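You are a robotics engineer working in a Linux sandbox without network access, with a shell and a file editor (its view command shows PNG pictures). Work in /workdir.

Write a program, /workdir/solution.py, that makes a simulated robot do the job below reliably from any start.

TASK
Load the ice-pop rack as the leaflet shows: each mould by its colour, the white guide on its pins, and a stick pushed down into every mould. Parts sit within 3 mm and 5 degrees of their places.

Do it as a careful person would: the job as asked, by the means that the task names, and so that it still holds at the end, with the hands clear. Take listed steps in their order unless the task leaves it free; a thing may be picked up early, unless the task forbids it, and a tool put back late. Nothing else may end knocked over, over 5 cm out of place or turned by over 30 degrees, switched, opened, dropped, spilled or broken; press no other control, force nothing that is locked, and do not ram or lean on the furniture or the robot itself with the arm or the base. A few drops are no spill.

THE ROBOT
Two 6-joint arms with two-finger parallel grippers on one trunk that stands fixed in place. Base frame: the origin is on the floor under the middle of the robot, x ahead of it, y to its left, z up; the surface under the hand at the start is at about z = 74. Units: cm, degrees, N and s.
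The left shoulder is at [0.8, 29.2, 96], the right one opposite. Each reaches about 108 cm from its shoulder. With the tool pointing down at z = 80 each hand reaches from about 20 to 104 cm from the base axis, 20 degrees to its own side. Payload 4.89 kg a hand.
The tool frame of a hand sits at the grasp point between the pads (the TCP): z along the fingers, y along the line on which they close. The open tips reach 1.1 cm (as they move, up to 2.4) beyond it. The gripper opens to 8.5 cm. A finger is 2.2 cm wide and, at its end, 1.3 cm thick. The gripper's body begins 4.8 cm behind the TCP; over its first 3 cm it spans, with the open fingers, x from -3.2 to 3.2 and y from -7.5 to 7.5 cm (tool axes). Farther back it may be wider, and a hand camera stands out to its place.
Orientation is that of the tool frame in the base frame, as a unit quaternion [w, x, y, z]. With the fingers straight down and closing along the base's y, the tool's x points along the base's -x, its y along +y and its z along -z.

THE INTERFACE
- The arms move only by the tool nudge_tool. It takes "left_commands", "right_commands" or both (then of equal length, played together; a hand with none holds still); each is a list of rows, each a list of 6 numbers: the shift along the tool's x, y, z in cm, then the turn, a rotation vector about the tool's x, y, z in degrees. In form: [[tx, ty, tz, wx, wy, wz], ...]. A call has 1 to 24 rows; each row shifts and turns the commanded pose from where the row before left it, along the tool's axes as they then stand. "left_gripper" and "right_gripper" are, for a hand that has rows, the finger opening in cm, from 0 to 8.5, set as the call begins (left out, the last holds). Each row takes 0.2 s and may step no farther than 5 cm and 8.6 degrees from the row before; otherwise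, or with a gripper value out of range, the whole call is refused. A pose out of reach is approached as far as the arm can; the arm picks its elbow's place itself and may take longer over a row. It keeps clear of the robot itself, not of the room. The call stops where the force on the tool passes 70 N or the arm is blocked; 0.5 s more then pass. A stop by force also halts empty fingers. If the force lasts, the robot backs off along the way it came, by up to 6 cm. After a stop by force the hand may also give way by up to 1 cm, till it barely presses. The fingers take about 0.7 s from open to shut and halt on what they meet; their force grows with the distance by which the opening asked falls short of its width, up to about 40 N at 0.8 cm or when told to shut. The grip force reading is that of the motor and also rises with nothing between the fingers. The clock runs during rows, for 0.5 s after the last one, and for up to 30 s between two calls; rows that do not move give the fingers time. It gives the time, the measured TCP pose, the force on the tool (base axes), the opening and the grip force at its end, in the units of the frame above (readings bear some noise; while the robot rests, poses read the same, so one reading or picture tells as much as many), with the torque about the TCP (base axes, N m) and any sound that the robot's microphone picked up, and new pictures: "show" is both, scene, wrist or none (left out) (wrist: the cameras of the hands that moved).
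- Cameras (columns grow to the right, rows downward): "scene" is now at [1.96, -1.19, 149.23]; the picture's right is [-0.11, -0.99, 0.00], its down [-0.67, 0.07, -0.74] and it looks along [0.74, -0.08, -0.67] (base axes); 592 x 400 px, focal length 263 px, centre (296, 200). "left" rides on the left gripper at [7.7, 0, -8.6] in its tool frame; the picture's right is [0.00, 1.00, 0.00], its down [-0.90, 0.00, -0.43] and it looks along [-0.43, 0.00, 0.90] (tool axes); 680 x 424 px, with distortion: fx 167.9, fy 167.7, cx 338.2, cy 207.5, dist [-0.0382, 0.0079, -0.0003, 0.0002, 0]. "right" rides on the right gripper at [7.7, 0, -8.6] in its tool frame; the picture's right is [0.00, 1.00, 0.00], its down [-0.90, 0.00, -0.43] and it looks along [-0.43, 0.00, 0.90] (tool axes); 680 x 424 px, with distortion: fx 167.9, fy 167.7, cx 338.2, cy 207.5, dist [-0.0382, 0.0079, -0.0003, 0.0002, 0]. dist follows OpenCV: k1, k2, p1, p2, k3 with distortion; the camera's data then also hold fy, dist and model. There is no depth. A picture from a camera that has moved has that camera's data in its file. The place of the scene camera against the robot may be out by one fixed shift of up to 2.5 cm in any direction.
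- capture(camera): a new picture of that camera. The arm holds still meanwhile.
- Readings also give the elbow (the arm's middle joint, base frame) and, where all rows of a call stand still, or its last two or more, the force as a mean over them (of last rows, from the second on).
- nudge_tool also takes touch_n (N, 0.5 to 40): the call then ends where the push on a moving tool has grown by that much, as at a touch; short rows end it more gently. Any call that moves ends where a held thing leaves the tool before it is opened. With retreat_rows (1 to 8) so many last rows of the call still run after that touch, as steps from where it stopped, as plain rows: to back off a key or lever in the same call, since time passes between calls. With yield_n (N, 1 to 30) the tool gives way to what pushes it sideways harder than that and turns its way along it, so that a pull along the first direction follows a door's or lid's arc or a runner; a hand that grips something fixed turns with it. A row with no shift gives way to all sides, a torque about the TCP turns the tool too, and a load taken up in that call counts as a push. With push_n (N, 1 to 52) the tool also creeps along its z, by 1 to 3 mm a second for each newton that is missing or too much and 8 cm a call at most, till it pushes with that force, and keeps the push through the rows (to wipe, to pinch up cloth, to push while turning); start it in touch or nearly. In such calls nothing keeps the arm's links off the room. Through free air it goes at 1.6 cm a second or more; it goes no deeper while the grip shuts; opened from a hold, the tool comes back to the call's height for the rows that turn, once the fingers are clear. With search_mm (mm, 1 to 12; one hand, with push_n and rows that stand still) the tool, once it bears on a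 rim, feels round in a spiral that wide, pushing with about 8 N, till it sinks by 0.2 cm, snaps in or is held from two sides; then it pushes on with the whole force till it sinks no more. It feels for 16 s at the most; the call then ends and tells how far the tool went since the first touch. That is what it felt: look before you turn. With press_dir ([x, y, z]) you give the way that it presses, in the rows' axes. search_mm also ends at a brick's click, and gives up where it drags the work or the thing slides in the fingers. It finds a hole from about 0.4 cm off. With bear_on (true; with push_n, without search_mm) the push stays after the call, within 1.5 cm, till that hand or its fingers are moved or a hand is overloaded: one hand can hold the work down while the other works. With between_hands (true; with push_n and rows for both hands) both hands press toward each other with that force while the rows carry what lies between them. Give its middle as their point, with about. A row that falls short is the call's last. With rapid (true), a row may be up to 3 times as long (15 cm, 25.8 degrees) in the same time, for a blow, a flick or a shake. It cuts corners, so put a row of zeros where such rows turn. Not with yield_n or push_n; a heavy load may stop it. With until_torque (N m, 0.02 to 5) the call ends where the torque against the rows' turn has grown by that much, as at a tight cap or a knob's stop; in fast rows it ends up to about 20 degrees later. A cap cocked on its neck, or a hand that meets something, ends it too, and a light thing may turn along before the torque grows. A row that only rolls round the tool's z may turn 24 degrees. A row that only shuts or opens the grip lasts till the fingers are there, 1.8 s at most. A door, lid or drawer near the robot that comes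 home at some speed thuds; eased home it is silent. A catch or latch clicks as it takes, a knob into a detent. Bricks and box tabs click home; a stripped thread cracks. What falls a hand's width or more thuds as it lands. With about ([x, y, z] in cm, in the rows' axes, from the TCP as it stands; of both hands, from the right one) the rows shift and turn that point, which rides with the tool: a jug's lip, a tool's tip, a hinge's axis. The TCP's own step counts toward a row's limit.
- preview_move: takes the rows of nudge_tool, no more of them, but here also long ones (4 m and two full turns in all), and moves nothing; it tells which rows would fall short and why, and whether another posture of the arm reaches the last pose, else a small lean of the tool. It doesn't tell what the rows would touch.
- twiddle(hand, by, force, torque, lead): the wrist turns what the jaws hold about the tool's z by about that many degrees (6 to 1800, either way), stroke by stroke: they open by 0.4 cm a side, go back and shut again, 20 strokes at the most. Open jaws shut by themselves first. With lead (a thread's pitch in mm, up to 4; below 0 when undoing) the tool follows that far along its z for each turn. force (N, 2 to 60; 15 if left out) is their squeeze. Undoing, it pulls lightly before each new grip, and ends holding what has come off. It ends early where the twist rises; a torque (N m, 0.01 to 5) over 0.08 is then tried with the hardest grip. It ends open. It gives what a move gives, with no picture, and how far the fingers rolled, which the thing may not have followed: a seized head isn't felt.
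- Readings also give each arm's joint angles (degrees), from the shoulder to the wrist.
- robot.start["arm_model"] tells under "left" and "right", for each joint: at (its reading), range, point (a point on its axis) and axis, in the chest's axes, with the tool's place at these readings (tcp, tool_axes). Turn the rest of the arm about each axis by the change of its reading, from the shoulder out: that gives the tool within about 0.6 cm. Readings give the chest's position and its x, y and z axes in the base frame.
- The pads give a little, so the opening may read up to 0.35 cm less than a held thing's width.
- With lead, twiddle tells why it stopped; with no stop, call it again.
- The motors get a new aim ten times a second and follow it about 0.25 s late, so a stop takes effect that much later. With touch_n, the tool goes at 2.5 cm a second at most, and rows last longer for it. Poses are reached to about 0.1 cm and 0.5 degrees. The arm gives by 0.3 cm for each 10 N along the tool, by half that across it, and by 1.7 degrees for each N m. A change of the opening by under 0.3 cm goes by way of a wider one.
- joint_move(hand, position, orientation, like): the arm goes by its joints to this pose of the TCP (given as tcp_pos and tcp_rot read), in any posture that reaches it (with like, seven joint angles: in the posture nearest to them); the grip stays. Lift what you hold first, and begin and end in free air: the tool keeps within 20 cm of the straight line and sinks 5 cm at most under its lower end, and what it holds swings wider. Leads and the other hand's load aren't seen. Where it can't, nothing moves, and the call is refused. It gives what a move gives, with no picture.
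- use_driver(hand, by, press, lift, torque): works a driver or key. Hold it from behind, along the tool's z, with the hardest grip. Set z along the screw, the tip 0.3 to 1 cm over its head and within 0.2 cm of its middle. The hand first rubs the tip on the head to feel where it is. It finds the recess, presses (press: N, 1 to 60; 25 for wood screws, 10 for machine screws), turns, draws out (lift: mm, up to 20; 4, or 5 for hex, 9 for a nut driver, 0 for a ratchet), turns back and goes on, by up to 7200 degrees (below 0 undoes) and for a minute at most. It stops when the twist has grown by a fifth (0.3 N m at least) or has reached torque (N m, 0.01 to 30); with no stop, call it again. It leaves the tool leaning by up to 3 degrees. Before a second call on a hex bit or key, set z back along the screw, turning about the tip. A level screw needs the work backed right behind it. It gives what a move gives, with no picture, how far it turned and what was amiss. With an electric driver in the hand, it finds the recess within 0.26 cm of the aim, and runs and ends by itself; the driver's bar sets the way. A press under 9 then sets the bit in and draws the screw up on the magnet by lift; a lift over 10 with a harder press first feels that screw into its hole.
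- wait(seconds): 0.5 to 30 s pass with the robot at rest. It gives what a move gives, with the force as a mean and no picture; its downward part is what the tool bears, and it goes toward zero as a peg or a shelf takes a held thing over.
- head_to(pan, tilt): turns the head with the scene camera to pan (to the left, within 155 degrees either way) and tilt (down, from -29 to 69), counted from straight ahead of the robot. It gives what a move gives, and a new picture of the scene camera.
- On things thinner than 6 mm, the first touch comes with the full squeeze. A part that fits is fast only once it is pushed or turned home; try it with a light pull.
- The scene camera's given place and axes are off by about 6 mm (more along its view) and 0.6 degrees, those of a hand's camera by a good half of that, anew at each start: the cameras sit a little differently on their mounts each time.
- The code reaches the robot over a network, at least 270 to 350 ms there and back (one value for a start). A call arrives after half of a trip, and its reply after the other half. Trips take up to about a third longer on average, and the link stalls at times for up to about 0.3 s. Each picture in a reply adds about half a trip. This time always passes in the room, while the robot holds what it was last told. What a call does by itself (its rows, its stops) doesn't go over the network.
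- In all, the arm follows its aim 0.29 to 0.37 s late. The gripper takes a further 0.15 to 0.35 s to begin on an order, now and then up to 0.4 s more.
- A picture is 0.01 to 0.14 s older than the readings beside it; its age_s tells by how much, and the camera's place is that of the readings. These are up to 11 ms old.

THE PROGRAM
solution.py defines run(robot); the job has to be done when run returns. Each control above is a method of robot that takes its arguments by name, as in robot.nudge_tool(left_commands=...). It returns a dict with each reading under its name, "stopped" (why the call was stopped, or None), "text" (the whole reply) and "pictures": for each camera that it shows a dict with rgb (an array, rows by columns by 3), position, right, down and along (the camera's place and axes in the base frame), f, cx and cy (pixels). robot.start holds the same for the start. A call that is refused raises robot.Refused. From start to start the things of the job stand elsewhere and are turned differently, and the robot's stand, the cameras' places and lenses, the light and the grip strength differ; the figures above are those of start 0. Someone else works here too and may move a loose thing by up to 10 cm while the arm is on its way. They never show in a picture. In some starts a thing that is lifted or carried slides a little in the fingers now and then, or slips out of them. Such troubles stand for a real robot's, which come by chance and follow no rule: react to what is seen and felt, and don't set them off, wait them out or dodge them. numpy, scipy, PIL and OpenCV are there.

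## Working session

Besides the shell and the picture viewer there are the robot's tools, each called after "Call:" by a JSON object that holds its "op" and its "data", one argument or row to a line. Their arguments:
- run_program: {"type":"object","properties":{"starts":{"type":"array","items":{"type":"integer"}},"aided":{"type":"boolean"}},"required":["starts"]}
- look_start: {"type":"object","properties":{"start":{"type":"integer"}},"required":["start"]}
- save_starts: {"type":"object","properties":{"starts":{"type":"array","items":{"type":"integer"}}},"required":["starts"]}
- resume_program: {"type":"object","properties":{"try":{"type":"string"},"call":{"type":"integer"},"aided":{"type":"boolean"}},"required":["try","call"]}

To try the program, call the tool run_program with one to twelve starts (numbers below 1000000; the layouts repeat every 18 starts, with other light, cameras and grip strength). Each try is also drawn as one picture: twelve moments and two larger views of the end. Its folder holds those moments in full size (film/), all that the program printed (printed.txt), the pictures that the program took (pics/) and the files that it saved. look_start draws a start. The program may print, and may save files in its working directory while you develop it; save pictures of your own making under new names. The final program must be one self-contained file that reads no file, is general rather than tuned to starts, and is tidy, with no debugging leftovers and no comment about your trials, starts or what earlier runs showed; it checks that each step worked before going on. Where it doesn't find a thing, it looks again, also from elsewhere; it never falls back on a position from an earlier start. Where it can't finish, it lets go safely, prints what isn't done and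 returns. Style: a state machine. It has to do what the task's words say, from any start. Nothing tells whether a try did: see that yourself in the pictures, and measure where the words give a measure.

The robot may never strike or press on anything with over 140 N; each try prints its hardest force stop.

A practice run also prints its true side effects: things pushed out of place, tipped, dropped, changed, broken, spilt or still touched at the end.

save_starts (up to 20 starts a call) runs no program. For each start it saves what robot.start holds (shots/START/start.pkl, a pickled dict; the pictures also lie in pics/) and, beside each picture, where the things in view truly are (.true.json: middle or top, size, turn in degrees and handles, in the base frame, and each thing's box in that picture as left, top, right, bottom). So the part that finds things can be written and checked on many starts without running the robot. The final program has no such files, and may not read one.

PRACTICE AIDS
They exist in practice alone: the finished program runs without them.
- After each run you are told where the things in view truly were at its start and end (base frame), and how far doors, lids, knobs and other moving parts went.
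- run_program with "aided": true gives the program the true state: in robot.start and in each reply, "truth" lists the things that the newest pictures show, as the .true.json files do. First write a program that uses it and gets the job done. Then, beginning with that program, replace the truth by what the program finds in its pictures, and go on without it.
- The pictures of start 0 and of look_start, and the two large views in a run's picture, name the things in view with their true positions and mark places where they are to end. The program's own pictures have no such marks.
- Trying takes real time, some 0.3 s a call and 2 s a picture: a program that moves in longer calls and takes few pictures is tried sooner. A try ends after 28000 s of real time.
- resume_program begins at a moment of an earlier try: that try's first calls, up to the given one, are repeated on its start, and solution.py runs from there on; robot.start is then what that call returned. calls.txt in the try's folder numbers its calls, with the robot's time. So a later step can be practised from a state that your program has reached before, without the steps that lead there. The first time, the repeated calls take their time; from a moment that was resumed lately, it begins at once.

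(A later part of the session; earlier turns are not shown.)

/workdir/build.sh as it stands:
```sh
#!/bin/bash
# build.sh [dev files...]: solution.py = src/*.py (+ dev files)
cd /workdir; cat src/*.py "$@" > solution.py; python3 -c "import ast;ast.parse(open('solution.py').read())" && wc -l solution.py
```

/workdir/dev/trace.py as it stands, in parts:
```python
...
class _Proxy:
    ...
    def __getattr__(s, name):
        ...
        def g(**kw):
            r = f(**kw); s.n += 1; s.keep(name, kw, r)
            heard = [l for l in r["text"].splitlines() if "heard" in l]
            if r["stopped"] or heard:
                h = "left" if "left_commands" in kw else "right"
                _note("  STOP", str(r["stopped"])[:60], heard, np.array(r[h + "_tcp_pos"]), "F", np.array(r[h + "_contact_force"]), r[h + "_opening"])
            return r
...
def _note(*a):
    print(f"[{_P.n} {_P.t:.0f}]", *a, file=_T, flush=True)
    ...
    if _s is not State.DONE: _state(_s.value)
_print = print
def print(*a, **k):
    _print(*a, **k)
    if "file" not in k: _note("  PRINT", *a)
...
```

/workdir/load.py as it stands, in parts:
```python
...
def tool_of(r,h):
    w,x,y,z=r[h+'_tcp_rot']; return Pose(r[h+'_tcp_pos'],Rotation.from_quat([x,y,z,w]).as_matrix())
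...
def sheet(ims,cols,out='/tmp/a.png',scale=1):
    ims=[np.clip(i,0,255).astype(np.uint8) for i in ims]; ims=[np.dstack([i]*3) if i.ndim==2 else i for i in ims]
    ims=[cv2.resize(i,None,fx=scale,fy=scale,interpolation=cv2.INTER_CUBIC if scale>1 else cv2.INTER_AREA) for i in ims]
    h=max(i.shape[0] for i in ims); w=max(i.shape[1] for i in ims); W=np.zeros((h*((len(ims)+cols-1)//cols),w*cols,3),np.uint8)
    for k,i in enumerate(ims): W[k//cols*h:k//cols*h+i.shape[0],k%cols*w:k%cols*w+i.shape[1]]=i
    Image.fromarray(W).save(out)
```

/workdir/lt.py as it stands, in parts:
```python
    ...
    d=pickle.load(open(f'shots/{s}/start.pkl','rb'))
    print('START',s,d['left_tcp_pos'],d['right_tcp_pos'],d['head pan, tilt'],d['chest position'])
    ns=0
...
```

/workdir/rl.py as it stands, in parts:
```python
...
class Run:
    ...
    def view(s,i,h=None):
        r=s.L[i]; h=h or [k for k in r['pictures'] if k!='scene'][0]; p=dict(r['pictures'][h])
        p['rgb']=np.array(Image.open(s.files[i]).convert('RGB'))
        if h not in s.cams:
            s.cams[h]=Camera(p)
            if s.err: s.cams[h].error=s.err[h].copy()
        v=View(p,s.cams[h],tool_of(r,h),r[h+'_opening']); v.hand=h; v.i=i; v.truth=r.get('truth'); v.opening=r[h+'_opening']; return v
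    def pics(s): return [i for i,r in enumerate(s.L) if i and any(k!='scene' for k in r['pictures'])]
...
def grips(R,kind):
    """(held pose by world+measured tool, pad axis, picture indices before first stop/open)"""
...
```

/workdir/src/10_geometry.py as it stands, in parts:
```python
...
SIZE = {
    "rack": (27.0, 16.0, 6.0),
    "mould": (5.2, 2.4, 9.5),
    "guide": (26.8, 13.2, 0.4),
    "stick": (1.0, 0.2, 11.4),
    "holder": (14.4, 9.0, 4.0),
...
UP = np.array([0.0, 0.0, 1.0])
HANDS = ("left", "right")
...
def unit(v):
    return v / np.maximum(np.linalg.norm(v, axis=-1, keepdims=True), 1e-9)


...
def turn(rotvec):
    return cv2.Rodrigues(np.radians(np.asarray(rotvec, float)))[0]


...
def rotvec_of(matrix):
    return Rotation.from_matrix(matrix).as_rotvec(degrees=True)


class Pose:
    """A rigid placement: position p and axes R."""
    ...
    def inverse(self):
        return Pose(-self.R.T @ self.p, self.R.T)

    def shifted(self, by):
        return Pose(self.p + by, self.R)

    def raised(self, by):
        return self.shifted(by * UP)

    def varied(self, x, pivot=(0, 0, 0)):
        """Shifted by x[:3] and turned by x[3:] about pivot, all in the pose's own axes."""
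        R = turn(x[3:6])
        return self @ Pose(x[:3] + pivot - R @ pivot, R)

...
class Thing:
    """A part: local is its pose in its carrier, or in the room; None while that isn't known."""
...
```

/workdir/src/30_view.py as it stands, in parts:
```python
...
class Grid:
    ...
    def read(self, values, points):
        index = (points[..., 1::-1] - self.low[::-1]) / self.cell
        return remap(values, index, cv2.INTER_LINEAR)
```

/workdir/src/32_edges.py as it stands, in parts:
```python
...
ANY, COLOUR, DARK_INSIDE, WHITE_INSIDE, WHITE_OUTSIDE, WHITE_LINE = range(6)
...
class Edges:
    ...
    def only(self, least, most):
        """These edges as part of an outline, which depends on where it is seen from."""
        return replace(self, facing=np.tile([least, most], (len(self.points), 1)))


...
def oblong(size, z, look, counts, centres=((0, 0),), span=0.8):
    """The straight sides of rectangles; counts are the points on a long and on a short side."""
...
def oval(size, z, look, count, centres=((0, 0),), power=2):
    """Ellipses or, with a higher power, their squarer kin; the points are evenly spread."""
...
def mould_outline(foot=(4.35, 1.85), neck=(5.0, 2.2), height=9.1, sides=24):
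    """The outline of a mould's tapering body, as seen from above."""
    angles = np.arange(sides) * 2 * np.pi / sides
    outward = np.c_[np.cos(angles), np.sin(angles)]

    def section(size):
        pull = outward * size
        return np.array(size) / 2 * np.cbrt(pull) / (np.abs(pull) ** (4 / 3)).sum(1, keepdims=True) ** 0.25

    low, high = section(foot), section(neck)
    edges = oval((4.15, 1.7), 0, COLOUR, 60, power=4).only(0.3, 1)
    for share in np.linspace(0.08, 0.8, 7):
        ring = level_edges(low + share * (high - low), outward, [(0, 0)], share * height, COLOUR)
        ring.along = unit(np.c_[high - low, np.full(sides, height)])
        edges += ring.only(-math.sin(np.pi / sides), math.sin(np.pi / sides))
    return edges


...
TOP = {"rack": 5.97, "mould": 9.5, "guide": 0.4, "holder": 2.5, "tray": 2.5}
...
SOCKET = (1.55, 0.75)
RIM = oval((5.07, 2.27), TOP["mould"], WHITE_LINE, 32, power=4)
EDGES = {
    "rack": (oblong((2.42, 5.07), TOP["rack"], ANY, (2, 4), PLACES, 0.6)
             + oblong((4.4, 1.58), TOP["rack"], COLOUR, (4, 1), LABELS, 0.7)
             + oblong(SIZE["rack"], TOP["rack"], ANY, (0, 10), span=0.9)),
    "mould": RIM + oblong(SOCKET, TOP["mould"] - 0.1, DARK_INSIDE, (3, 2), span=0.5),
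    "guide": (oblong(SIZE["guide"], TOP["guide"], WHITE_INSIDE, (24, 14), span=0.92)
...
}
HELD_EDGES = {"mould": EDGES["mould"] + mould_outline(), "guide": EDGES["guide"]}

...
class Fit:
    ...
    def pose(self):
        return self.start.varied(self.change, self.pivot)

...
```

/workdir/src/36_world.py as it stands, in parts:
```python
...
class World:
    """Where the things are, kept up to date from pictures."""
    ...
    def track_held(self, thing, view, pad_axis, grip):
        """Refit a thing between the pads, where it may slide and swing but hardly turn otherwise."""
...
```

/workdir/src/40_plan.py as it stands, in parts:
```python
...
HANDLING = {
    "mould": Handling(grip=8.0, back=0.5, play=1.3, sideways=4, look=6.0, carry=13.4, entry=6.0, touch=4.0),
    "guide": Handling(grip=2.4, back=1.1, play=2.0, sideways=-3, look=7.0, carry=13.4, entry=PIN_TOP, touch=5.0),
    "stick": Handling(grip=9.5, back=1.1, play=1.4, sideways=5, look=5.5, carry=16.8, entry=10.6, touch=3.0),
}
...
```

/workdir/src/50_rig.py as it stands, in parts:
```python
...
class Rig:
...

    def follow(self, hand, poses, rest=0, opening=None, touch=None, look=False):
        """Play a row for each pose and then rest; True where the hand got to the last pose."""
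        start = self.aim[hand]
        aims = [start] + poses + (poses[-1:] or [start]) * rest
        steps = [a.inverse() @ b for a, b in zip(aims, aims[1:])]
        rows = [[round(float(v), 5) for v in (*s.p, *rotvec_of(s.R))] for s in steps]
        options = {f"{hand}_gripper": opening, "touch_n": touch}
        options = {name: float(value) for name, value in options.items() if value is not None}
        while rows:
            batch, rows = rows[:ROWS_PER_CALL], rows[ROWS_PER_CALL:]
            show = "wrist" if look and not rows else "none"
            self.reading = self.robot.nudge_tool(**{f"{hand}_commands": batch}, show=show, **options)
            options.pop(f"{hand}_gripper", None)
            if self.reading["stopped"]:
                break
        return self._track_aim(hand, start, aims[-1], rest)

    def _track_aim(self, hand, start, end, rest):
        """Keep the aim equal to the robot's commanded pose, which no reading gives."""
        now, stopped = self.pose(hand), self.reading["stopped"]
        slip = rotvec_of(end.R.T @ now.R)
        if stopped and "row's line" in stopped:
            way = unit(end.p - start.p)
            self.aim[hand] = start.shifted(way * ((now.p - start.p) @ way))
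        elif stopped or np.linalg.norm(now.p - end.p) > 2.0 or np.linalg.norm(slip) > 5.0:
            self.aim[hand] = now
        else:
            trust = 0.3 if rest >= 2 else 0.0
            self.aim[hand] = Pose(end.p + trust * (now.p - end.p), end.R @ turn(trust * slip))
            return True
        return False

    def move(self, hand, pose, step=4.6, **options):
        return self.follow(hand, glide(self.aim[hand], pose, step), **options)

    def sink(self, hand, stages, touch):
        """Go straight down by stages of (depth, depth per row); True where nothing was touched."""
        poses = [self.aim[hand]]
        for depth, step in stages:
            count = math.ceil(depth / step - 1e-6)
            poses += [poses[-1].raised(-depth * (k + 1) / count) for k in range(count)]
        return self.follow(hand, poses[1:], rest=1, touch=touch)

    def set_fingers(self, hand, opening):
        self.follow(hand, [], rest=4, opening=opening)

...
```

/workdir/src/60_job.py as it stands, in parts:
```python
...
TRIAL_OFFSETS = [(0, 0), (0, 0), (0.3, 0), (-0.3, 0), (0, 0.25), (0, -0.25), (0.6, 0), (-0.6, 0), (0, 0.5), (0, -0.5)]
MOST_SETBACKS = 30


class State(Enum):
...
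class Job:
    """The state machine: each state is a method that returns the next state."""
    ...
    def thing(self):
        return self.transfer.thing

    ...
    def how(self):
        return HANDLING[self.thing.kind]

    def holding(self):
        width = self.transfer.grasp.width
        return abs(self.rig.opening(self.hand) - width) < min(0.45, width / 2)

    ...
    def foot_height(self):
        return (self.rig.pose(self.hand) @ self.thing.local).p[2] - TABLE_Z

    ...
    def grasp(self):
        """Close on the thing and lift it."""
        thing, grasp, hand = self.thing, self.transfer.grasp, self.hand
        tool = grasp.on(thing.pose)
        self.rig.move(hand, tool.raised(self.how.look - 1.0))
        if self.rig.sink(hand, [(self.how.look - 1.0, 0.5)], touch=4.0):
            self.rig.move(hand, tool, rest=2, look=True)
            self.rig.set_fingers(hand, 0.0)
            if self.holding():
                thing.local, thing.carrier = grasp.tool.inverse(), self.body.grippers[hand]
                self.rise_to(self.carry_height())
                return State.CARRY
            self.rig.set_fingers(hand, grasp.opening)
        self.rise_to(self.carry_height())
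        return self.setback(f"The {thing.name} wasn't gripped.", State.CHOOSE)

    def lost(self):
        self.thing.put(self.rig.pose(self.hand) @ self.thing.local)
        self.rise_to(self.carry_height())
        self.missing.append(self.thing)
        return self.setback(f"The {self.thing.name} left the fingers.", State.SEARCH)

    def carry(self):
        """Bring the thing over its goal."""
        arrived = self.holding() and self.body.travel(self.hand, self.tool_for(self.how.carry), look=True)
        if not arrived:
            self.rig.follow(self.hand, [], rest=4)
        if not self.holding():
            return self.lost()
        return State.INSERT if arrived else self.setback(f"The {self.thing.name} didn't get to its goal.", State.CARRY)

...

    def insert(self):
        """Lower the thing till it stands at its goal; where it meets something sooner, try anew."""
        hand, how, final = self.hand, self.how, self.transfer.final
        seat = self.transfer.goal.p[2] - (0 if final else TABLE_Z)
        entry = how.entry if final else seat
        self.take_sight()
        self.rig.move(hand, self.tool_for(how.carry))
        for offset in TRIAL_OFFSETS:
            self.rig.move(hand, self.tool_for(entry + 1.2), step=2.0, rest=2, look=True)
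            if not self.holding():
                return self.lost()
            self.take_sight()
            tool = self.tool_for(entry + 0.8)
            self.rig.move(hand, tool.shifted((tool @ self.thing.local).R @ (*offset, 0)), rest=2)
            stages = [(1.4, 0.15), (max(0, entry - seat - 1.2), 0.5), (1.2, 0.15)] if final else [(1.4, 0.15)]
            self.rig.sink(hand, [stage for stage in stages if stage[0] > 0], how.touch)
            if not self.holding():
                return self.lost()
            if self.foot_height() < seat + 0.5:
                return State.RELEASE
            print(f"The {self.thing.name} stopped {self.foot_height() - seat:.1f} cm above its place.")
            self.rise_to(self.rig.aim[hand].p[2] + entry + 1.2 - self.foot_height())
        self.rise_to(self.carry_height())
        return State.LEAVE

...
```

```bash
cd /workdir; python3 - <<'EOF'
s=open('src/32_edges.py').read()
s=s.replace('''RIM = oval((5.07, 2.27), TOP["mould"], WHITE_LINE, 32, power=4)
''','''RIM = oval((5.07, 2.27), TOP["mould"], WHITE_LINE, 32, power=4)
RIM_CLOSE_UP = (oval((4.86, 2.06), 9.52, WHITE_OUTSIDE, 48, power=4)
                + oval(SIZE["mould"], 9.1, WHITE_INSIDE, 48, power=4).only(0.5, 1)
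                + oblong(SOCKET, 9.33, DARK_INSIDE, (0, 4), span=0.5))
''').replace('''"mould": EDGES["mould"] + mould_outline()''','''"mould": RIM_CLOSE_UP + mould_outline()''').replace('''oblong(SOCKET, TOP["mould"] - 0.1, DARK''','''oblong(SOCKET, 9.33, DARK''').replace("oval((4.15, 1.7), 0","oval((4.12, 1.7), 0")
open('src/32_edges.py','w').write(s)
EOF
cat > t17.py <<'EOF'
exec(open('rl.py').read())
kind=sys.argv[1]; rng=np.random.default_rng(0)
for run in sys.argv[2:]:
    R=Run(run); out=[]; bad=0; n=0
    for held,g,js,f in grips(R,kind):
        for j in js[:2]:
            v=R.view(j); w=World(); hand=Thing('gripper',v.tool); t=Thing(kind,held,hand); true=t.pose
            ok=w.track_held(t,v,g.tool.R[:,1],HANDLING[kind].grip); d=v.tool.R.T@(t.pose.p-true.p); out.append(np.r_[d,rotvec_of(t.local.R@held.R.T),ok]); ref=t.pose
            for k in range(4):
                t.local=held.varied(np.r_[rng.normal(0,.4,3)*(np.abs(g.tool.R[:,1])<.5),rng.normal(0,3)*g.tool.R[:,1]],HANDLING[kind].grip*UP)
                ok=w.track_held(t,v,g.tool.R[:,1],HANDLING[kind].grip); n+=1; bad+=np.linalg.norm(t.pose.p-ref.p)>.15
    out=np.array(out)
    if len(out): print(run,len(out),'mean',out.mean(0),'sd',out.std(0),'perturbed bad',bad,'/',n)
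EOF
python3 t17.py mould 007_start0 007_start1 007_start7; python3 t17.py guide 007_start7; grep -A22 "APPROACH cpu .* guide" runs/007_start7/trace.txt | cut -c1-170
```

```text
007_start0 14 mean [ 0.02 -0.   -0.04 -0.29 -0.12  0.15  1.  ] sd [0.04 0.03 0.06 0.21 0.15 0.11 0.  ] perturbed bad 20 / 56
007_start1 12 mean [ 0.02  0.06 -0.04 -0.12 -0.02 -0.07  1.  ] sd [0.08 0.03 0.08 0.18 0.2  0.23 0.  ] perturbed bad 14 / 48
007_start7 16 mean [ 0.04  0.04 -0.05 -0.02 -0.01 -0.09  1.  ] sd [0.05 0.03 0.02 0.16 0.17 0.1  0.  ] perturbed bad 17 / 64
007_start7 2 mean [ 0.02  0.02 -0.13  0.17  0.16 -0.35  1.  ] sd [0.01 0.   0.02 0.06 0.02 0.06 0.  ] perturbed bad 0 / 8
[152 442] CHOOSE -> APPROACH cpu 0.7 guide at [ 85.9  -10.33  74.  ] right w4.0 tilt -0 yaw -3 cost 0.0 final True goal [-0.  -0.  10.2]
[154 451]   track guide True 0.91/124 d[ 0.01  0.02  0.   -0.   -0.   -0.  ] err [ 0.09 -0.02  0.  ] lean 0.0/0 dyaw 0.2
[155 454]   track guide True 0.69/112 d[ 0.09 -0.01  0.   -0.    0.   -0.07] err [0.1  0.07 0.  ] lean 0.0/0 dyaw 0.1
[155 454] APPROACH -> GRASP cpu 0.2 
[160 466] GRASP -> CARRY cpu 0.0 
[161 468] CARRY -> INSERT cpu 0.1 
[161 468]   track_held guide True 0.90/81 d[0.03 0.03 0.23 0.18 0.23 0.41] err [0.12 0.01 0.17] lean 0.5/0 dyaw 0.2 local [0.03 0.02 3.27]
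[161 468]   track rack True 1.00/42 d[-0.02 -0.1  -0.   -0.   -0.    0.02] err [ 0.12  0.01 -0.  ] lean 0.0/0 dyaw -0.1
[163 471]   track_held guide True 0.86/81 d[ 0.01 -0.01 -0.03 -0.04 -0.09 -0.12] err [0.05 0.03 0.15] lean 0.5/0 dyaw 0.2 local [0.02 0.03 3.3 ]
[163 471]   track rack True 1.00/42 d[-0.    0.01 -0.   -0.   -0.   -0.04] err [ 0.11  0.01 -0.  ] lean 0.0/0 dyaw -0.1
[165 476]   STOP stopped in row 12 (right hand): the force on the tool change [] [ 64.88 -12.47  88.49] F [-0.9 -0.6 -2. ] 4.02
[165 476]   PRINT The guide stopped 1.0 cm above its place.
[167 480]   track_held guide True 0.91/81 d[-0.03  0.03  0.03  0.1   0.07  0.09] err [0.03 0.02 0.14] lean 0.1/0 dyaw 0.0 local [0.06 0.01 3.28]
[167 480]   track rack True 1.00/42 d[-0.   -0.   -0.   -0.   -0.   -0.02] err [ 0.11  0.   -0.  ] lean 0.0/0 dyaw -0.1
[169 485]   STOP stopped in row 12 (right hand): the force on the tool change [] [ 64.84 -12.4   88.64] F [-0.3 -1.  -2.1] 4.02
[169 485]   PRINT The guide stopped 1.2 cm above its place.
[171 488]   track_held guide True 0.89/81 d[ 0.01 -0.01 -0.03  0.04 -0.05 -0.02] err [0.08 0.05 0.08] lean 0.1/0 dyaw 0.6 local [0.05 0.02 3.31]
[171 488]   track rack True 1.00/42 d[-0.    0.01 -0.   -0.    0.    0.01] err [ 0.1  0.  -0. ] lean 0.0/0 dyaw -0.1
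[173 493]   STOP stopped in row 9 (right hand): the force on the tool changed [] [ 64.82 -12.24  89.01] F [-0.9 -0.7 -3.1] 4.02
[173 493]   PRINT The guide stopped 1.5 cm above its place.
[175 496]   track_held guide True 0.89/81 d[-0.01 -0.01  0.03 -0.01  0.06  0.01] err [ 0.1  -0.01  0.15] lean 0.1/0 dyaw 0.0 local [0.04 0.   3.28]
[175 496]   track rack True 1.00/42 d[-0.01 -0.01 -0.   -0.    0.   -0.03] err [ 0.11 -0.01 -0.  ] lean 0.0/0 dyaw -0.2
[177 501]   STOP stopped in row 11 (right hand): the force on the tool change [] [ 64.8  -12.67  88.85] F [-0.6  3.  -1.9] 4.02
```

```bash
cd /workdir; python3 - <<'EOF'
exec(open('rl.py').read())
R=Run('007_start7'); cmd={h:tool_of(R.L[0],h) for h in HANDS}
for i,r in enumerate(R.L[1:62],1):
    kw=r['call'][1]; h='left' if 'left_commands' in kw else 'right'; rows=np.array(kw[h+'_commands']); p0=cmd[h]
    for row in rows: cmd[h]=cmd[h]@Pose(row[:3],turn(row[3:]))
    t=tool_of(r,h)
    if i>14: print(i,h[0],len(rows),'z%d'%sum(not x.any() for x in rows),'mv %.2f'%np.linalg.norm(cmd[h].p-p0.p),t.p-cmd[h].p,rotvec_of(t.R@cmd[h].R.T).round(1),'STOP' if r['stopped'] else '',np.array(r.get(h+'_mean force',[])))
    if r['stopped']:
        w=unit(cmd[h].p-p0.p); cmd[h]=p0.shifted(w*((t.p-p0.p)@w))
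print([r['stopped'] for r in R.L if r['stopped']][0])
EOF
```

```text
15 l 13 z2 mv 4.56 [ 0.03 -0.06  0.09] [-0.   0.1 -0.1]  [ 0.15 -0.08  0.03]
16 l 6 z2 mv 7.01 [0.15 0.03 0.02] [-0.   0.1 -0.2]  [-0.13  0.11 -0.03]
17 l 1 z0 mv 1.00 [ 0.1  -0.    0.04] [-0.   0.1  0. ]  []
18 l 11 z1 mv 5.00 [ 0.03 -0.01  0.08] [-0.   0.1  0. ]  []
19 l 3 z3 mv 0.00 [0.03 0.   0.07] [-0.   0.1  0. ]  [-0.16  0.39  0.05]
20 l 4 z4 mv 0.00 [0.03 0.   0.07] [-0.   0.1  0. ]  [-0.22 -0.1   0.  ]
21 l 8 z0 mv 12.96 [-0.09 -0.02  0.11] [-0.   0.1  0. ]  []
22 l 7 z2 mv 15.51 [-0.1   0.09  0.15] [-0.   0.1 -0.3]  [-0.13 -0.73 -1.2 ]
23 l 1 z0 mv 0.06 [-0.04  0.1   0.13] [-0.1 -0.1  0.1]  []
24 l 7 z2 mv 6.20 [-0.08 -0.04  0.14] [-0.1 -0.1  0.1]  [ 0.07 -0.03 -0.86]
25 l 3 z2 mv 0.55 [-0.05 -0.04  0.14] [0.  0.1 0.1]  [-0.08  0.14 -1.05]
26 l 24 z0 mv 6.25 [-0.06 -0.07  0.36] [0.2 0.3 0.1] STOP []
27 l 4 z4 mv 0.00 [ 0.05 -0.07  0.07] [ 0.2 -0.1  0.1]  [-0.93  0.02 -0.31]
28 l 10 z2 mv 12.64 [ 0.03 -0.08  0.06] [ 0.2 -0.1  0.1]  [-0.2   0.06  0.29]
29 l 9 z2 mv 26.21 [-0.08 -0.29  0.11] [-0.2 -0.   0.2]  [-0.06  0.64 -0.08]
30 l 6 z2 mv 6.98 [-0.04 -0.08 -0.  ] [-0.2  0.2 -0.2]  [ 0.25  0.05 -0.3 ]
31 l 1 z0 mv 0.98 [ 0.   -0.08  0.1 ] [-0.3  0.3 -0.2]  []
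32 l 11 z1 mv 5.00 [ 0.01 -0.1   0.1 ] [-0.3  0.3 -0.2]  []
33 l 3 z3 mv 0.00 [ 0.01 -0.1   0.11] [-0.3  0.3 -0.2]  [0.05 0.02 0.26]
34 l 4 z4 mv 0.00 [ 0.06 -0.18  0.35] [-0.5 -0.1 -0.3]  [-0.7  -0.21  4.62]
35 l 8 z0 mv 12.86 [-0.01 -0.   -0.07] [ 0.   0.1 -0.2]  []
36 l 8 z2 mv 20.76 [-0.07 -0.07  0.03] [ 0.1  0.  -0.1]  [ 0.23 -0.46 -0.66]
37 l 1 z0 mv 0.41 [ 0.   -0.   -0.01] [ 0.  -0.   0.2]  []
38 l 7 z2 mv 6.20 [ 0.06 -0.13  0.02] [ 0.  -0.   0.2]  [ 0.22  0.   -1.38]
39 l 3 z2 mv 0.40 [ 0.04 -0.16 -0.02] [ 0.  -0.3  0.3]  [ 0.21 -0.19 -1.01]
40 l 24 z0 mv 6.25 [-0.09 -0.15  1.32] [0.  0.1 0.2] STOP []
41 l 6 z0 mv 5.46 [-0.01 -0.12  0.07] [0.  0.  0.2]  []
42 l 3 z2 mv 0.02 [ 0.01 -0.13  0.12] [ 0.1 -0.1  0.3]  [-0.15  0.04 -0.75]
43 l 3 z2 mv 0.58 [-0.05 -0.05  0.15] [-0.   0.1 -0.2]  [-0.04 -0.23 -0.86]
44 l 24 z0 mv 6.25 [-0.11 -0.13  1.25] [-0.   0.3 -0.2] STOP []
45 l 6 z0 mv 5.43 [-0.01 -0.07  0.24] [-0.   0.1 -0.2]  []
46 l 3 z2 mv 0.03 [-0.04 -0.07  0.22] [-0.   0.1 -0.3]  [-0.22 -0.19 -0.8 ]
47 l 3 z2 mv 0.51 [ 0.03 -0.13  0.15] [-0.1  0.3 -0.1]  [ 0.02  0.16 -1.16]
48 l 24 z0 mv 6.25 [-0.   -0.09  5.85] [-0.1  0.2 -0.1] STOP []
49 l 3 z0 mv 0.87 [ 0.03 -0.07  0.04] [-0.1  0.3 -0.1]  []
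50 l 3 z2 mv 0.32 [ 0.05 -0.05  0.04] [-0.1 -0.1  0. ]  [ 0.05  0.31 -1.02]
51 l 3 z2 mv 0.49 [ 0.07 -0.04 -0.01] [-0.1  0.   0.3]  [-0.14  0.08 -1.25]
52 l 24 z0 mv 6.25 [ 0.   -0.06  0.38] [-0.1 -0.1  0.3] STOP []
53 l 4 z4 mv 0.00 [ 0.01 -0.06 -0.  ] [-0.1 -0.1  0.3]  [0.12 0.   0.09]
54 l 10 z2 mv 12.41 [ 0.06  0.05 -0.08] [-0.1 -0.1  0.3]  [0.2  0.44 0.4 ]
55 l 14 z2 mv 19.50 [-0.11 -0.01 -0.13] [-0.2  0.1  0. ]  [0.2  0.14 0.2 ]
56 l 6 z2 mv 7.48 [-0.25 -0.16 -0.12] [-0.2  0.2  0.2]  [ 0.15 -0.3  -0.41]
57 l 1 z0 mv 0.99 [-0.22 -0.08 -0.12] [-0.2  0.3  0.1]  []
58 l 11 z1 mv 5.00 [-0.07 -0.11 -0.09] [-0.2  0.3  0.1]  []
59 l 3 z3 mv 0.00 [-0.07 -0.11 -0.08] [-0.2  0.3  0.1]  [-0.1  -0.41 -0.1 ]
60 l 4 z4 mv 0.00 [-0.07 -0.11 -0.08] [-0.2  0.3  0.1]  [-0.33  0.09  0.17]
61 l 9 z0 mv 13.50 [-0.04  0.07  0.01] [-0.2  0.3  0.1]  []
stopped in row 24 (left hand): the force on the tool changed by as much as was asked; the commanded pose now lies on the row's line, as far along as the tool got
```

```bash
cd /workdir; python3 - <<'EOF'
s=open('src/50_rig.py').read()
s=s.replace("return self._track_aim(hand, start, aims[-1], rest)","return self._track_aim(hand, start, aims[-1], 0.7 * look)")
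s=s.replace("def _track_aim(self, hand, start, end, rest):","def _track_aim(self, hand, start, end, trust):").replace("            trust = 0.3 if rest >= 2 else 0.0\n","")
a=s.index("    def sink("); b=s.index("    def set_fingers")
s=s[:a]+'''    def sink(self, hand, depths, touch):
        """Go straight down, to one of the depths with each row; True where nothing was touched."""
        return self.follow(hand, [self.aim[hand].raised(-depth) for depth in depths], rest=1, touch=touch)

'''+s[b:]
s=s.replace('''    def follow(''','''    def force(self, hand):
        return np.array(self.reading.get(f"{hand}_mean force") or self.reading[f"{hand}_contact_force"])

    def follow(''')
open('src/50_rig.py','w').write(s)

s=open('src/60_job.py').read()
s=s.replace('''        if self.rig.sink(hand, [(self.how.look - 1.0, 0.5)], touch=4.0):
            self.rig.move(hand, tool, rest=2, look=True)
            self.rig.set_fingers(hand, 0.0)
            if self.holding():
                thing.local, thing.carrier = grasp.tool.inverse(), self.body.grippers[hand]
''','''        if self.rig.sink(hand, np.linspace(0, self.how.look - 1.0, 11)[1:], touch=4.0):
            self.rig.move(hand, tool, rest=2, look=True)
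            miss = self.rig.pose(hand).inverse()(tool.p)
            self.rig.set_fingers(hand, 0.0)
            if self.holding():
                thing.local, thing.carrier = grasp.tool.inverse().shifted(miss * [1, 0, 1]), self.body.grippers[hand]
''')
a=s.index("            stages = [(1.4"); b=s.index("            if not self.holding():\n                return self.lost()\n            if self.foot")
s=s[:a]+"            self.lower(entry, seat)\n"+s[b:]
s=s.replace('''    def insert(self):''','''    def lower(self, entry, seat):
        """Down till the thing bears on something, slowly where it enters and where it arrives."""
        heights = np.r_[np.arange(entry + 0.65, entry - 1.2, -0.15), np.arange(entry - 1.2, seat + 0.8, -0.5)]
        heights = np.r_[heights[heights > seat + 0.8], np.arange(seat + 0.8, seat - 0.5, -0.15)]
        unloaded = self.rig.force(self.hand)
        for _ in range(6):
            depths = self.foot_height() - heights
            self.rig.sink(self.hand, depths[depths > 0.05], self.how.touch)
            if not self.holding() or self.press(unloaded) or self.foot_height() < seat - 0.9:
                return

    def press(self, unloaded):
        """A few small steps down that give way to sideways pushes; True where the thing bears."""
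        push = np.zeros(3)
        for _ in range(4):
            self.rig.move(self.hand, self.rig.aim[self.hand].shifted(GIVE * push * [1, 1, 0] - 0.15 * UP), rest=3)
            push = self.rig.force(self.hand) - unloaded
            if push[2] > min(max(self.how.touch, 1.5 * math.hypot(*push[:2])), 3 * self.how.touch):
                return True
        return False

    def insert(self):''')
s=s.replace("MOST_SETBACKS = 30\n","MOST_SETBACKS = 30\nGIVE = 0.015              # cm that the arm gives for each N across the tool\n")
open('src/60_job.py','w').write(s)
s=open('dev/trace.py').read()
s=s.replace('''            if r["stopped"] or heard:''','''            if (r["stopped"] and "row's line" not in r["stopped"]) or heard:''')
s=s.replace("_print = print\n",'''_press = Job.press
def _p(self, unloaded):
    n = _P.n; h0 = self.foot_height(); r = _press(self, unloaded)
    _note(f"  press {r} {h0:.2f}->{self.foot_height():.2f}", *(np.round(np.array(x.get(self.hand + "_mean force", [0, 0, 0])) - unloaded, 1) for x in _LOG[n + 1:])); return r
Job.press = _p
_print = print
''')
open('dev/trace.py','w').write(s)
EOF
./build.sh dev/trace.py
```

```text
1577 solution.py
```

Call:
{"op": "run_program", "data": {
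  "starts": [7,0,1],
  "aided": true
}}

```text
start 7: the program ran to its end; ended at 389 s after 151 calls; force stops 0; side effects: pop hibiscus is still touched; picture: runs/008_start7/film.png
truly, at the start (base frame, cm): ice-pop rack middle [64.7, -12.5, 79.9], turned -90.0 degrees; mamey mould middle [81.4, 10.2, 78.7], turned 170.0 degrees; mamey mould middle [63.6, 16.0, 79.2], turned -92.0 degrees; lime mould middle [71.3, 5.4, 79.2], turned -92.0 degrees; lime mould middle [64.1, 34.1, 78.7], turned -57.0 degrees; hibiscus mould middle [71.6, 15.8, 79.2], turned -92.0 degrees; hibiscus mould middle [63.3, 5.6, 79.2], turned -92.0 degrees; pineapple mould middle [88.8, 26.5, 78.7], turned 120.0 degrees; pineapple mould middle [63.4, 10.8, 79.2], turned -92.0 degrees; slotted stick guide middle [85.8, -10.3, 75.7], turned -93.0 degrees; ice-pop stick middle [71.8, -29.8, 80.4], turned -96.0 degrees; ice-pop stick middle [76.7, -30.6, 80.4], turned -96.0 degrees; ice-pop stick middle [71.4, -33.4, 80.4], turned -96.0 degrees; ice-pop stick middle [76.3, -34.2, 80.4], turned -96.0 degrees; ice-pop stick middle [71.0, -37.0, 80.4], turned -96.0 degrees; ice-pop stick middle [75.9, -37.7, 80.4], turned -96.0 degrees
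truly, at the end (base frame, cm): ice-pop rack middle [64.7, -12.5, 79.9], turned -90.0 degrees; mamey mould middle [61.4, -4.2, 79.4], turned 89.0 degrees; mamey mould middle [68.2, -4.3, 79.4], turned -90.0 degrees; lime mould middle [68.1, -9.7, 79.4], turned -90.0 degrees; lime mould middle [61.3, -9.7, 79.4], turned -90.0 degrees; hibiscus mould middle [39.9, 44.8, 104.4], turned -90.0 degrees; hibiscus mould middle [63.3, 5.6, 79.2], turned -92.0 degrees; pineapple mould middle [88.8, 26.5, 78.7], turned 120.0 degrees; pineapple mould middle [63.4, 10.8, 79.2], turned -92.0 degrees; slotted stick guide middle [85.8, -10.3, 75.7], turned -93.0 degrees; ice-pop stick middle [71.8, -29.8, 80.4], turned -96.0 degrees; ice-pop stick middle [76.7, -30.6, 80.4], turned -96.0 degrees; ice-pop stick middle [71.4, -33.4, 80.4], turned -96.0 degrees; ice-pop stick middle [76.3, -34.2, 80.4], turned -96.0 degrees; ice-pop stick middle [71.0, -37.0, 80.4], turned -96.0 degrees; ice-pop stick middle [75.9, -37.7, 80.4], turned -96.0 degrees
The hibiscus mould stopped 5.3 cm above its place.
The hibiscus mould stopped 5.5 cm above its place.
The hibiscus mould stopped 5.5 cm above its place.
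The hibiscus mould stopped 5.5 cm above its place.
The hibiscus mould stopped 5.4 cm above its place.
The hibiscus mould stopped 5.5 cm above its place.
The hibiscus mould stopped 5.5 cm above its place.
The hibiscus mould stopped 5.5 cm above its place.
The hibiscus mould stopped 5.4 cm above its place.
The hibiscus mould stopped 5.6 cm above its place.
Not in the rack: hibiscus mould, pineapple mould, hibiscus mould, pineapple mould, guide, stick, stick, stick, stick, stick, stick, stick, stick

start 0: the program ran to its end; ended at 830 s after 305 calls; force stops 0; side effects: none; picture: runs/008_start0/film.png
truly, at the start (base frame, cm): ice-pop rack middle [76.9, -21.3, 79.9], turned -88.0 degrees; mamey mould middle [94.5, 9.3, 78.7], turned 17.0 degrees; mamey mould middle [73.7, 8.4, 79.2], turned -90.0 degrees; lime mould middle [99.6, -2.2, 78.7], turned 76.0 degrees; lime mould middle [70.3, 24.2, 78.7], turned -65.0 degrees; hibiscus mould middle [81.7, 8.4, 79.2], turned -90.0 degrees; hibiscus mould middle [73.6, -2.0, 79.2], turned -90.0 degrees; pineapple mould middle [88.1, 15.1, 78.7], turned -105.0 degrees; pineapple mould middle [73.6, 3.2, 79.2], turned -90.0 degrees; slotted stick guide middle [94.7, -20.0, 75.7], turned -90.0 degrees; ice-pop stick middle [75.4, -42.0, 80.4], turned -87.0 degrees; ice-pop stick middle [80.4, -41.9, 80.4], turned -87.0 degrees; ice-pop stick middle [75.6, -45.6, 80.4], turned -87.0 degrees; ice-pop stick middle [80.6, -45.5, 80.4], turned -87.0 degrees; ice-pop stick middle [75.8, -49.2, 80.4], turned -87.0 degrees; ice-pop stick middle [80.8, -49.1, 80.4], turned -87.0 degrees
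truly, at the end (base frame, cm): ice-pop rack middle [76.9, -21.3, 79.9], turned -88.0 degrees; mamey mould middle [73.1, -13.1, 79.4], turned 92.0 degrees; mamey mould middle [80.0, -13.0, 79.4], turned -88.0 degrees; lime mould middle [73.3, -18.6, 79.4], turned 93.0 degrees; lime mould middle [80.1, -18.4, 79.4], turned -87.0 degrees; hibiscus mould middle [73.5, -24.2, 79.4], turned -88.0 degrees; hibiscus mould middle [80.4, -23.9, 79.4], turned -87.0 degrees; pineapple mould middle [73.7, -29.6, 79.4], turned -88.0 degrees; pineapple mould middle [80.5, -29.5, 79.4], turned -88.0 degrees; slotted stick guide middle [76.8, -21.3, 85.9], turned -88.0 degrees; ice-pop stick middle [80.0, -13.0, 83.7], turned -88.0 degrees; ice-pop stick middle [80.2, -18.4, 83.7], turned -88.0 degrees; ice-pop stick middle [69.7, -31.6, 91.2], turned -101.0 degrees; ice-pop stick middle [69.0, -35.5, 91.2], turned -101.0 degrees; stick holder middle [72.5, -30.5, 86.9], turned -101.0 degrees
The stick wasn't gripped.
The stick wasn't gripped.
The stick stopped 6.6 cm above its place.
The stick left the fingers.
The stick wasn't found again.
Not in the rack: stick, stick, stick, stick

start 1: the program ran to its end; ended at 573 s after 212 calls; force stops 0; side effects: pop block tipped; picture: runs/008_start1/film.png
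truly, at the start (base frame, cm): ice-pop rack middle [75.8, -21.6, 79.9], turned -84.0 degrees; mamey mould middle [84.2, 2.9, 79.2], turned -90.0 degrees; mamey mould middle [69.2, 6.7, 78.7], turned -4.0 degrees; lime mould middle [84.2, -2.3, 79.2], turned -90.0 degrees; lime mould middle [74.5, 19.7, 78.7], turned -36.0 degrees; hibiscus mould middle [84.2, 8.1, 79.2], turned -90.0 degrees; hibiscus mould middle [76.2, -2.3, 79.2], turned -90.0 degrees; pineapple mould middle [84.2, 13.3, 79.2], turned -90.0 degrees; pineapple mould middle [68.3, 0.8, 78.7], turned -90.0 degrees; slotted stick guide middle [97.8, -26.0, 75.7], turned -78.0 degrees; ice-pop stick middle [75.2, -45.8, 80.4], turned -93.0 degrees; ice-pop stick middle [80.1, -46.2, 80.4], turned -93.0 degrees; ice-pop stick middle [75.0, -49.4, 80.4], turned -93.0 degrees; ice-pop stick middle [80.0, -49.8, 80.4], turned -93.0 degrees; ice-pop stick middle [74.8, -53.0, 80.4], turned -93.0 degrees; ice-pop stick middle [79.8, -53.4, 80.4], turned -93.0 degrees
truly, at the end (base frame, cm): ice-pop rack middle [75.8, -21.6, 79.9], turned -84.0 degrees; mamey mould middle [71.4, -13.7, 79.4], turned -84.0 degrees; mamey mould middle [78.3, -13.0, 79.4], turned -84.0 degrees; lime mould middle [78.9, -18.5, 79.4], turned -84.0 degrees; lime mould middle [72.1, -19.3, 79.4], turned -84.0 degrees; hibiscus mould middle [72.6, -24.6, 79.5], turned -84.0 degrees; hibiscus mould middle [79.4, -23.9, 79.4], turned -84.0 degrees; pineapple mould middle [73.3, -30.1, 79.5], turned -84.0 degrees; pineapple mould middle [80.1, -29.3, 79.5], turned -84.0 degrees; slotted stick guide middle [75.7, -21.6, 85.9], turned -84.0 degrees; ice-pop stick middle [106.4, -21.0, 74.1], turned 149.0 degrees; ice-pop stick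 middle [80.1, -29.5, 83.7], turned -84.0 degrees; ice-pop stick middle [105.4, -26.3, 80.0], turned -65.0 degrees; ice-pop stick middle [103.6, -26.8, 75.8], turned -60.0 degrees; ice-pop stick middle [109.0, -29.9, 74.1], turned -13.0 degrees; ice-pop stick middle [105.1, -30.0, 75.8], turned -59.0 degrees
The stick left the fingers.
The stick wasn't found again.
Not in the rack: stick, stick, stick, stick, stick, stick, stick
```

```bash
cd /workdir; grep -A14 "APPROACH cpu .* hibiscus" runs/008_start7/trace.txt | cut -c1-170; echo; grep -A100 "APPROACH cpu .* guide" runs/008_start0/trace.txt | grep -v "track rack\|APPROACH ->\|CARRY ->\|stands\|track_held stick\|RELEASE ->" | cut -c1-150 | head -50
```

```text
[81 249] CHOOSE -> APPROACH cpu 1.4 hibiscus mould at [71.57 15.8  74.43] left w2.4 tilt -0 yaw -1 cost 0.0 final True goal [-2.75 -3.4   0.7 ]
[82 253]   track hibiscus mould True 1.00/42 d[-0.04 -0.    0.    0.   -0.   -0.  ] err [-0.07  0.   -0.02] lean 0.0/0 dyaw 0.6
[83 256]   track hibiscus mould True 0.83/42 d[ 0.01  0.    0.    0.   -0.   -0.08] err [-0.06  0.   -0.02] lean 0.0/0 dyaw 0.5
[83 256] APPROACH -> GRASP cpu 0.2 
[88 267] GRASP -> CARRY cpu 0.0 
[89 270] CARRY -> INSERT cpu 0.1 
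[89 270]   track_held hibiscus mould True 0.89/53 d[-0.    0.02  0.01  0.39 -0.25 -0.07] err [-0.03  0.02 -0.07] lean 0.7/1 dyaw -0.4 local [0.03 0.07 8.4 ]
[89 270]   track rack True 0.97/131 d[-0.07 -0.01 -0.   -0.    0.   -0.03] err [ 0.03  0.01 -0.  ] lean 0.0/0 dyaw -0.1
[91 274]   track_held hibiscus mould True 0.56/50 d[-0.19  0.    0.15  0.29  1.47  0.15] err [-0.31  0.02  0.09] lean 1.6/0 dyaw 0.3 local [0.42 0.11 8.25]
[91 274]   track rack True 0.92/119 d[ 0.    0.01 -0.   -0.   -0.   -0.02] err [ 0.02  0.01 -0.  ] lean 0.0/0 dyaw -0.2
[95 282]   press True 6.03->6.02 [-0.5  0.8  2.9] [-1.   0.7  6.4]
[95 282]   PRINT The hibiscus mould stopped 5.3 cm above its place.
[97 285]   track_held hibiscus mould True 0.60/50 d[-0.17  0.04  0.15  0.64  1.15 -0.09] err [-0.6   0.13  0.22] lean 1.3/1 dyaw -0.4 local [0.75 0.24 8.09]
[97 285]   track rack True 0.93/122 d[ 0.01  0.   -0.   -0.    0.   -0.02] err [ 0.01  0.02 -0.  ] lean 0.0/0 dyaw -0.2
[101 293]   press True 6.23->6.23 [-0.   0.2  3. ] [-0.   0.3  5.4]

[191 542] CHOOSE -> APPROACH cpu 0.3 guide at [ 94.74 -20.08  74.  ] right w4.0 tilt 5 yaw 0 cost 0.8 final True goal [-0.   0.  10.2]
[192 545]   track guide True 0.94/124 d[-0.01  0.03  0.   -0.   -0.   -0.07] err [ 0.   -0.09  0.  ] lean 0.0/0 dyaw 0.2
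[193 548]   track guide True 0.69/116 d[-0.08 -0.03  0.   -0.   -0.    0.02] err [ 0.03 -0.16  0.  ] lean 0.0/0 dyaw 0.3
[198 559] GRASP -> CARRY cpu 0.0 
[199 562]   track_held guide True 0.90/90 d[-0.04  0.11  0.14 -0.18  0.07  0.21] err [-0.03 -0.09  0.2 ] lean 0.3/0 dyaw 0.4 local [ 0.25 -0.05  3.44]
[201 565]   track_held guide True 0.88/90 d[-0.03 -0.02 -0.02  0.02  0.05 -0.11] err [ 0.03 -0.04  0.12] lean 0.2/0 dyaw 0.3 local [ 0.23 -0.08  3.47]
[205 575]   press True 10.36->10.34 [-4.  -0.3  3.6] [-1.4 -0.6  6.3]
[205 575] INSERT -> RELEASE cpu 0.3 
[207 581] CHOOSE -> APPROACH cpu 0.5 stick at [ 80.67 -45.54  74.7 ] right w0.2 tilt -0 yaw 3 cost 0.0 final True goal [-8.25 -3.4   4.  ]
[208 584]   track stick True 0.61/66 d[ 0.01 -0.02  0.   -0.    0.   -0.01] err [ 0.09 -0.04  0.  ] lean 0.0/1 dyaw 0.4
[209 587]   track stick True 0.67/63 d[ 0.02  0.02  0.    0.    0.   -0.08] err [ 0.07 -0.02  0.  ] lean 0.0/1 dyaw 0.4
[214 599] GRASP -> CARRY cpu 0.0 
[221 617]   press True 4.23->4.22 [-0.8 -0.2  4.2]
[221 617] INSERT -> RELEASE cpu 0.2 
[223 622] CHOOSE -> APPROACH cpu 0.7 stick at [ 75.68 -45.81  74.7 ] right w0.2 tilt -0 yaw 3 cost 0.0 final True goal [-2.75 -3.4   4.  ]
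[224 625]   track stick True 0.89/65 d[-0.17  0.05  0.    0.   -0.   -0.14] err [-0.06 -0.08  0.  ] lean 0.0/0 dyaw 0.2
[225 628]   track stick True 0.75/52 d[-0.01 -0.01  0.    0.    0.   -0.29] err [-0.04 -0.07  0.  ] lean 0.0/0 dyaw -0.1
[228 636]   PRINT The stick wasn't gripped.
[228 636] GRASP -> CHOOSE cpu 0.0 
[228 636] CHOOSE -> APPROACH cpu 0.7 stick at [ 75.66 -45.97  74.7 ] right w0.2 tilt -0 yaw 3 cost 0.0 final True goal [-2.75 -3.4   4.  ]
[229 638]   track stick True 0.93/67 d[ 0.01 -0.02  0.    0.    0.    0.12] err [-0.03 -0.07  0.  ] lean 0.0/0 dyaw 0.0
[230 640]   track stick True 0.81/53 d[ 0.02 -0.01  0.    0.    0.    0.08] err [-0.02 -0.05  0.  ] lean 0.0/0 dyaw 0.1
[233 648]   PRINT The stick wasn't gripped.
[233 648] GRASP -> CHOOSE cpu 0.0 
[233 648] CHOOSE -> APPROACH cpu 0.7 stick at [ 75.68 -45.95  74.7 ] right w0.2 tilt -0 yaw 3 cost 0.0 final True goal [-2.75 -3.4   4.  ]
[234 651]   track stick True 0.85/67 d[-0.03  0.05  0.    0.    0.   -0.09] err [-0.06 -0.08  0.  ] lean 0.0/0 dyaw 0.0
[235 654]   track stick True 0.70/53 d[ 0.01 -0.03  0.    0.    0.    0.15] err [-0.03 -0.07  0.  ] lean 0.0/0 dyaw 0.2
[240 665] GRASP -> CARRY cpu 0.0 
[249 683]   press False 10.85->10.29 [ 0.3 -0.1  0. ] [ 0.3 -0.   0.1] [ 0.4 -0.3 -0.1] [ 0.3 -0.1  0.2]
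[251 690]   press True 4.30->4.29 [-0.2 -0.3  3.8]
[251 690] INSERT -> RELEASE cpu 0.2 
[253 696] CHOOSE -> APPROACH cpu 0.7 stick at [ 80.46 -42.1   74.7 ] right w0.2 tilt -0 yaw 3 cost 0.0 final True goal [ 2.75 -3.4   4.  ]
[254 699]   track stick True 0.71/66 d[-0.08 -0.05  0.   -0.    0.    0.09] err [0.01 0.13 0.  ] lean 0.0/2 dyaw 0.3
[255 702]   track stick True 0.72/65 d[ 0.    0.01  0.    0.    0.   -0.17] err [0.01 0.12 0.  ] lean 0.0/2 dyaw 0.1
[260 713] GRASP -> CARRY cpu 0.0 
[267 728]   press True 10.70->10.62 [0.4 1.3 2. ] [0.  1.7 5.1]
[267 728]   PRINT The stick stopped 6.6 cm above its place.
[273 743]   press True 4.00->3.99 [-1.   0.2  4.1]
[273 743] INSERT -> RELEASE cpu 0.2 
[275 748] CHOOSE -> APPROACH cpu 0.5 stick at [ 75.52 -42.45  74.7 ] right w0.2 tilt -0 yaw 3 cost 0.0 final True goal [ 8.25 -3.4   4.  ]
[276 752]   track stick True 0.93/67 d[-0.06  0.02  0.    0.    0.   -0.33] err [0.03 0.11 0.  ] lean 0.0/2 dyaw -0.2
[277 754]   track stick True 0.96/56 d[-0.02 -0.01  0.    0.    0.   -0.02] err [0.05 0.09 0.  ] lean 0.0/2 dyaw -0.2
[282 766] GRASP -> CARRY cpu 0.0 
[290 786]   press True 4.00->3.99 [0.3 0.4 2. ] [-0.2  0.5  6.1]
[290 786] INSERT -> RELEASE cpu 0.2 
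[292 792] CHOOSE -> APPROACH cpu 0.6 stick at [ 75.89 -49.71  74.7 ] right w0.2 tilt -0 yaw 3 cost 2.6 final True goal [-8.25  3.4   4.  ]
[293 796]   track stick True 0.65/71 d[ 0.04 -0.01  0.    0.    0.   -0.71] err [-0.02  0.16  0.  ] lean 0.0/2 dyaw -1.0
[294 799]   track stick True 0.64/55 d[-0.02  0.01  0.   -0.   -0.    0.84] err [0.   0.11 0.  ] lean 0.0/2 dyaw -0.1
[299 811] GRASP -> CARRY cpu 0.0 
[301 815]   PRINT The stick left the fingers.
```

```bash
cd /workdir; grep -A100 "APPROACH cpu .* guide" runs/008_start1/trace.txt | grep -v "track rack\|APPROACH ->\|CARRY ->\|stands\|track_held stick\|RELEASE ->" | cut -c1-150 | tail -n +8| head -14; tail -5 runs/008_start0/trace.txt | cut -c1-200; python3 - <<'EOF'
exec(open('rl.py').read())
R=Run('008_start0')
for i in list(range(226,229))+list(range(295,302)):
    r=R.L[i]; print(i,np.array(r['right_tcp_pos']),np.array(r['right_contact_force']),np.array(r['right_wrist_torque']),r['right_opening'],str(r['stopped'])[:50])
ims=[R.view(i).rgb[90:330,200:480] for i in (225,294,297,R.pics()[R.pics().index(297)+1])]
R=Run('008_start1'); P=[i for i in R.pics()][-7:-3]; print(P)
ims+=[R.view(i).rgb[90:330,200:480] for i in P]
for i in range(P[-2],P[-1]+2):
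    r=R.L[i]; print(i,np.array(r['right_tcp_pos']),np.array(r['right_contact_force']),np.array(r['right_wrist_torque']),r['right_opening'],str(r['stopped'])[:50])
sheet(ims,4,scale=1.4)
EOF
```

```text
[170 472] INSERT -> RELEASE cpu 0.3 
[172 477] CHOOSE -> APPROACH cpu 0.6 stick at [ 80.12 -46.07  74.7 ] right w0.2 tilt -0 yaw -3 cost 0.0 final True goal [-8.25 -3.4   4.  ]
[173 481]   track stick True 0.64/64 d[ 0.02 -0.05  0.    0.    0.    0.37] err [0.04 0.16 0.  ] lean 0.0/1 dyaw 0.7
[174 483]   track stick True 0.67/63 d[ 0.02  0.06  0.   -0.    0.   -0.31] err [0.01 0.17 0.  ] lean 0.0/1 dyaw 0.4
[179 495] GRASP -> CARRY cpu 0.0 
[188 512]   press False 10.90->10.30 [ 0.  -0.7  2.8] [ 0.6 -1.4  0.3] [ 1.1 -0.9  0.6] [ 1.  -0.4  0.6]
[193 523]   press False 5.36->4.76 [ 0.2 -2.1  0.4] [ 0.  -1.   0.6] [ 1.8 -0.6  0.6] [0.4 0.3 0.1]
[195 527]   press True 4.21->4.20 [-0.5  0.4  4.3]
[195 527] INSERT -> RELEASE cpu 0.2 
[197 532] CHOOSE -> APPROACH cpu 1.0 stick at [ 75.12 -45.8   74.7 ] right w0.2 tilt -0 yaw -3 cost 0.0 final True goal [-2.75 -3.4   4.  ]
[198 536]   track stick True 0.95/66 d[ 0.05 -0.01  0.   -0.    0.    0.38] err [-0.01  0.03  0.  ] lean 0.0/0 dyaw -0.3
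[199 538]   track stick True 1.00/58 d[-0.02  0.02  0.    0.    0.   -0.15] err [-0.01  0.02  0.  ] lean 0.0/0 dyaw -0.4
[204 550] GRASP -> CARRY cpu 0.0 
[208 558]   PRINT The stick left the fingers.
[301 815] CARRY -> SEARCH cpu 0.0 
[304 826]   PRINT The stick wasn't found again.
[304 826] SEARCH -> LEAVE cpu 0.2 
[305 829]   PRINT Not in the rack: stick, stick, stick, stick
[305 829] LEAVE -> DONE cpu 0.0 
226 [ 75.57 -46.    89.73] [-0.3 -0.5  0.3] [-0.01 -0.01 -0.01] 1.59 None
227 [ 75.69 -45.86  85.48] [1.1 0.  1.7] [-0.06 -0.01  0.01] 1.59 stopped in row 11 (right hand): the force on the t
228 [ 75.69 -45.77 101.28] [ 0.5  0.4 -0.2] [ 0.   -0.01 -0.03] 1.59 None
295 [ 75.87 -49.67  89.83] [ 0.2 -0.1 -0.5] [ 0.    0.   -0.01] 1.59 None
296 [ 75.94 -49.68  85.43] [0.  0.6 1.1] [-0.09  0.02  0.01] 1.59 None
297 [ 75.94 -49.67  85.27] [0.8 0.6 0. ] [ 0.01  0.01 -0.01] 1.59 None
298 [ 75.93 -49.65  85.42] [0.6 1.8 3. ] [ 0.64 -0.02 -0.04] 0.22 None
299 [ 75.92 -49.61 101.38] [ 0.2  0.4 -4.5] [-0.03  0.08 -0.02] 0.22 None
300 [ 73.74 -29.68 101.36] [-2.1 -2.2 -2.4] [-0.17 -0.11 -0.22] 0.72 None
301 [ 73.83 -29.82 101.29] [-2.8 -5.  -2.6] [-0.58  0.14 -0.03] 0.25 None
[199, 202, 205, 207]
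205 [ 79.47 -23.64 101.3 ] [ 0.4 -0.6 -2.7] [0.16 0.11 0.02] 0.2 None
206 [ 79.43 -23.73 101.51] [-0.8  0.3 -0.6] [0.04 0.06 0.02] 0.2 None
207 [ 79.44 -23.38  97.96] [ 0.   7.1 25.1] [-1.05 -0.14  0.05] 0.36 None
208 [ 79.36 -23.77 100.36] [-1.  -0.5 -3.8] [0.19 0.13 0.  ] 0.16 None
```

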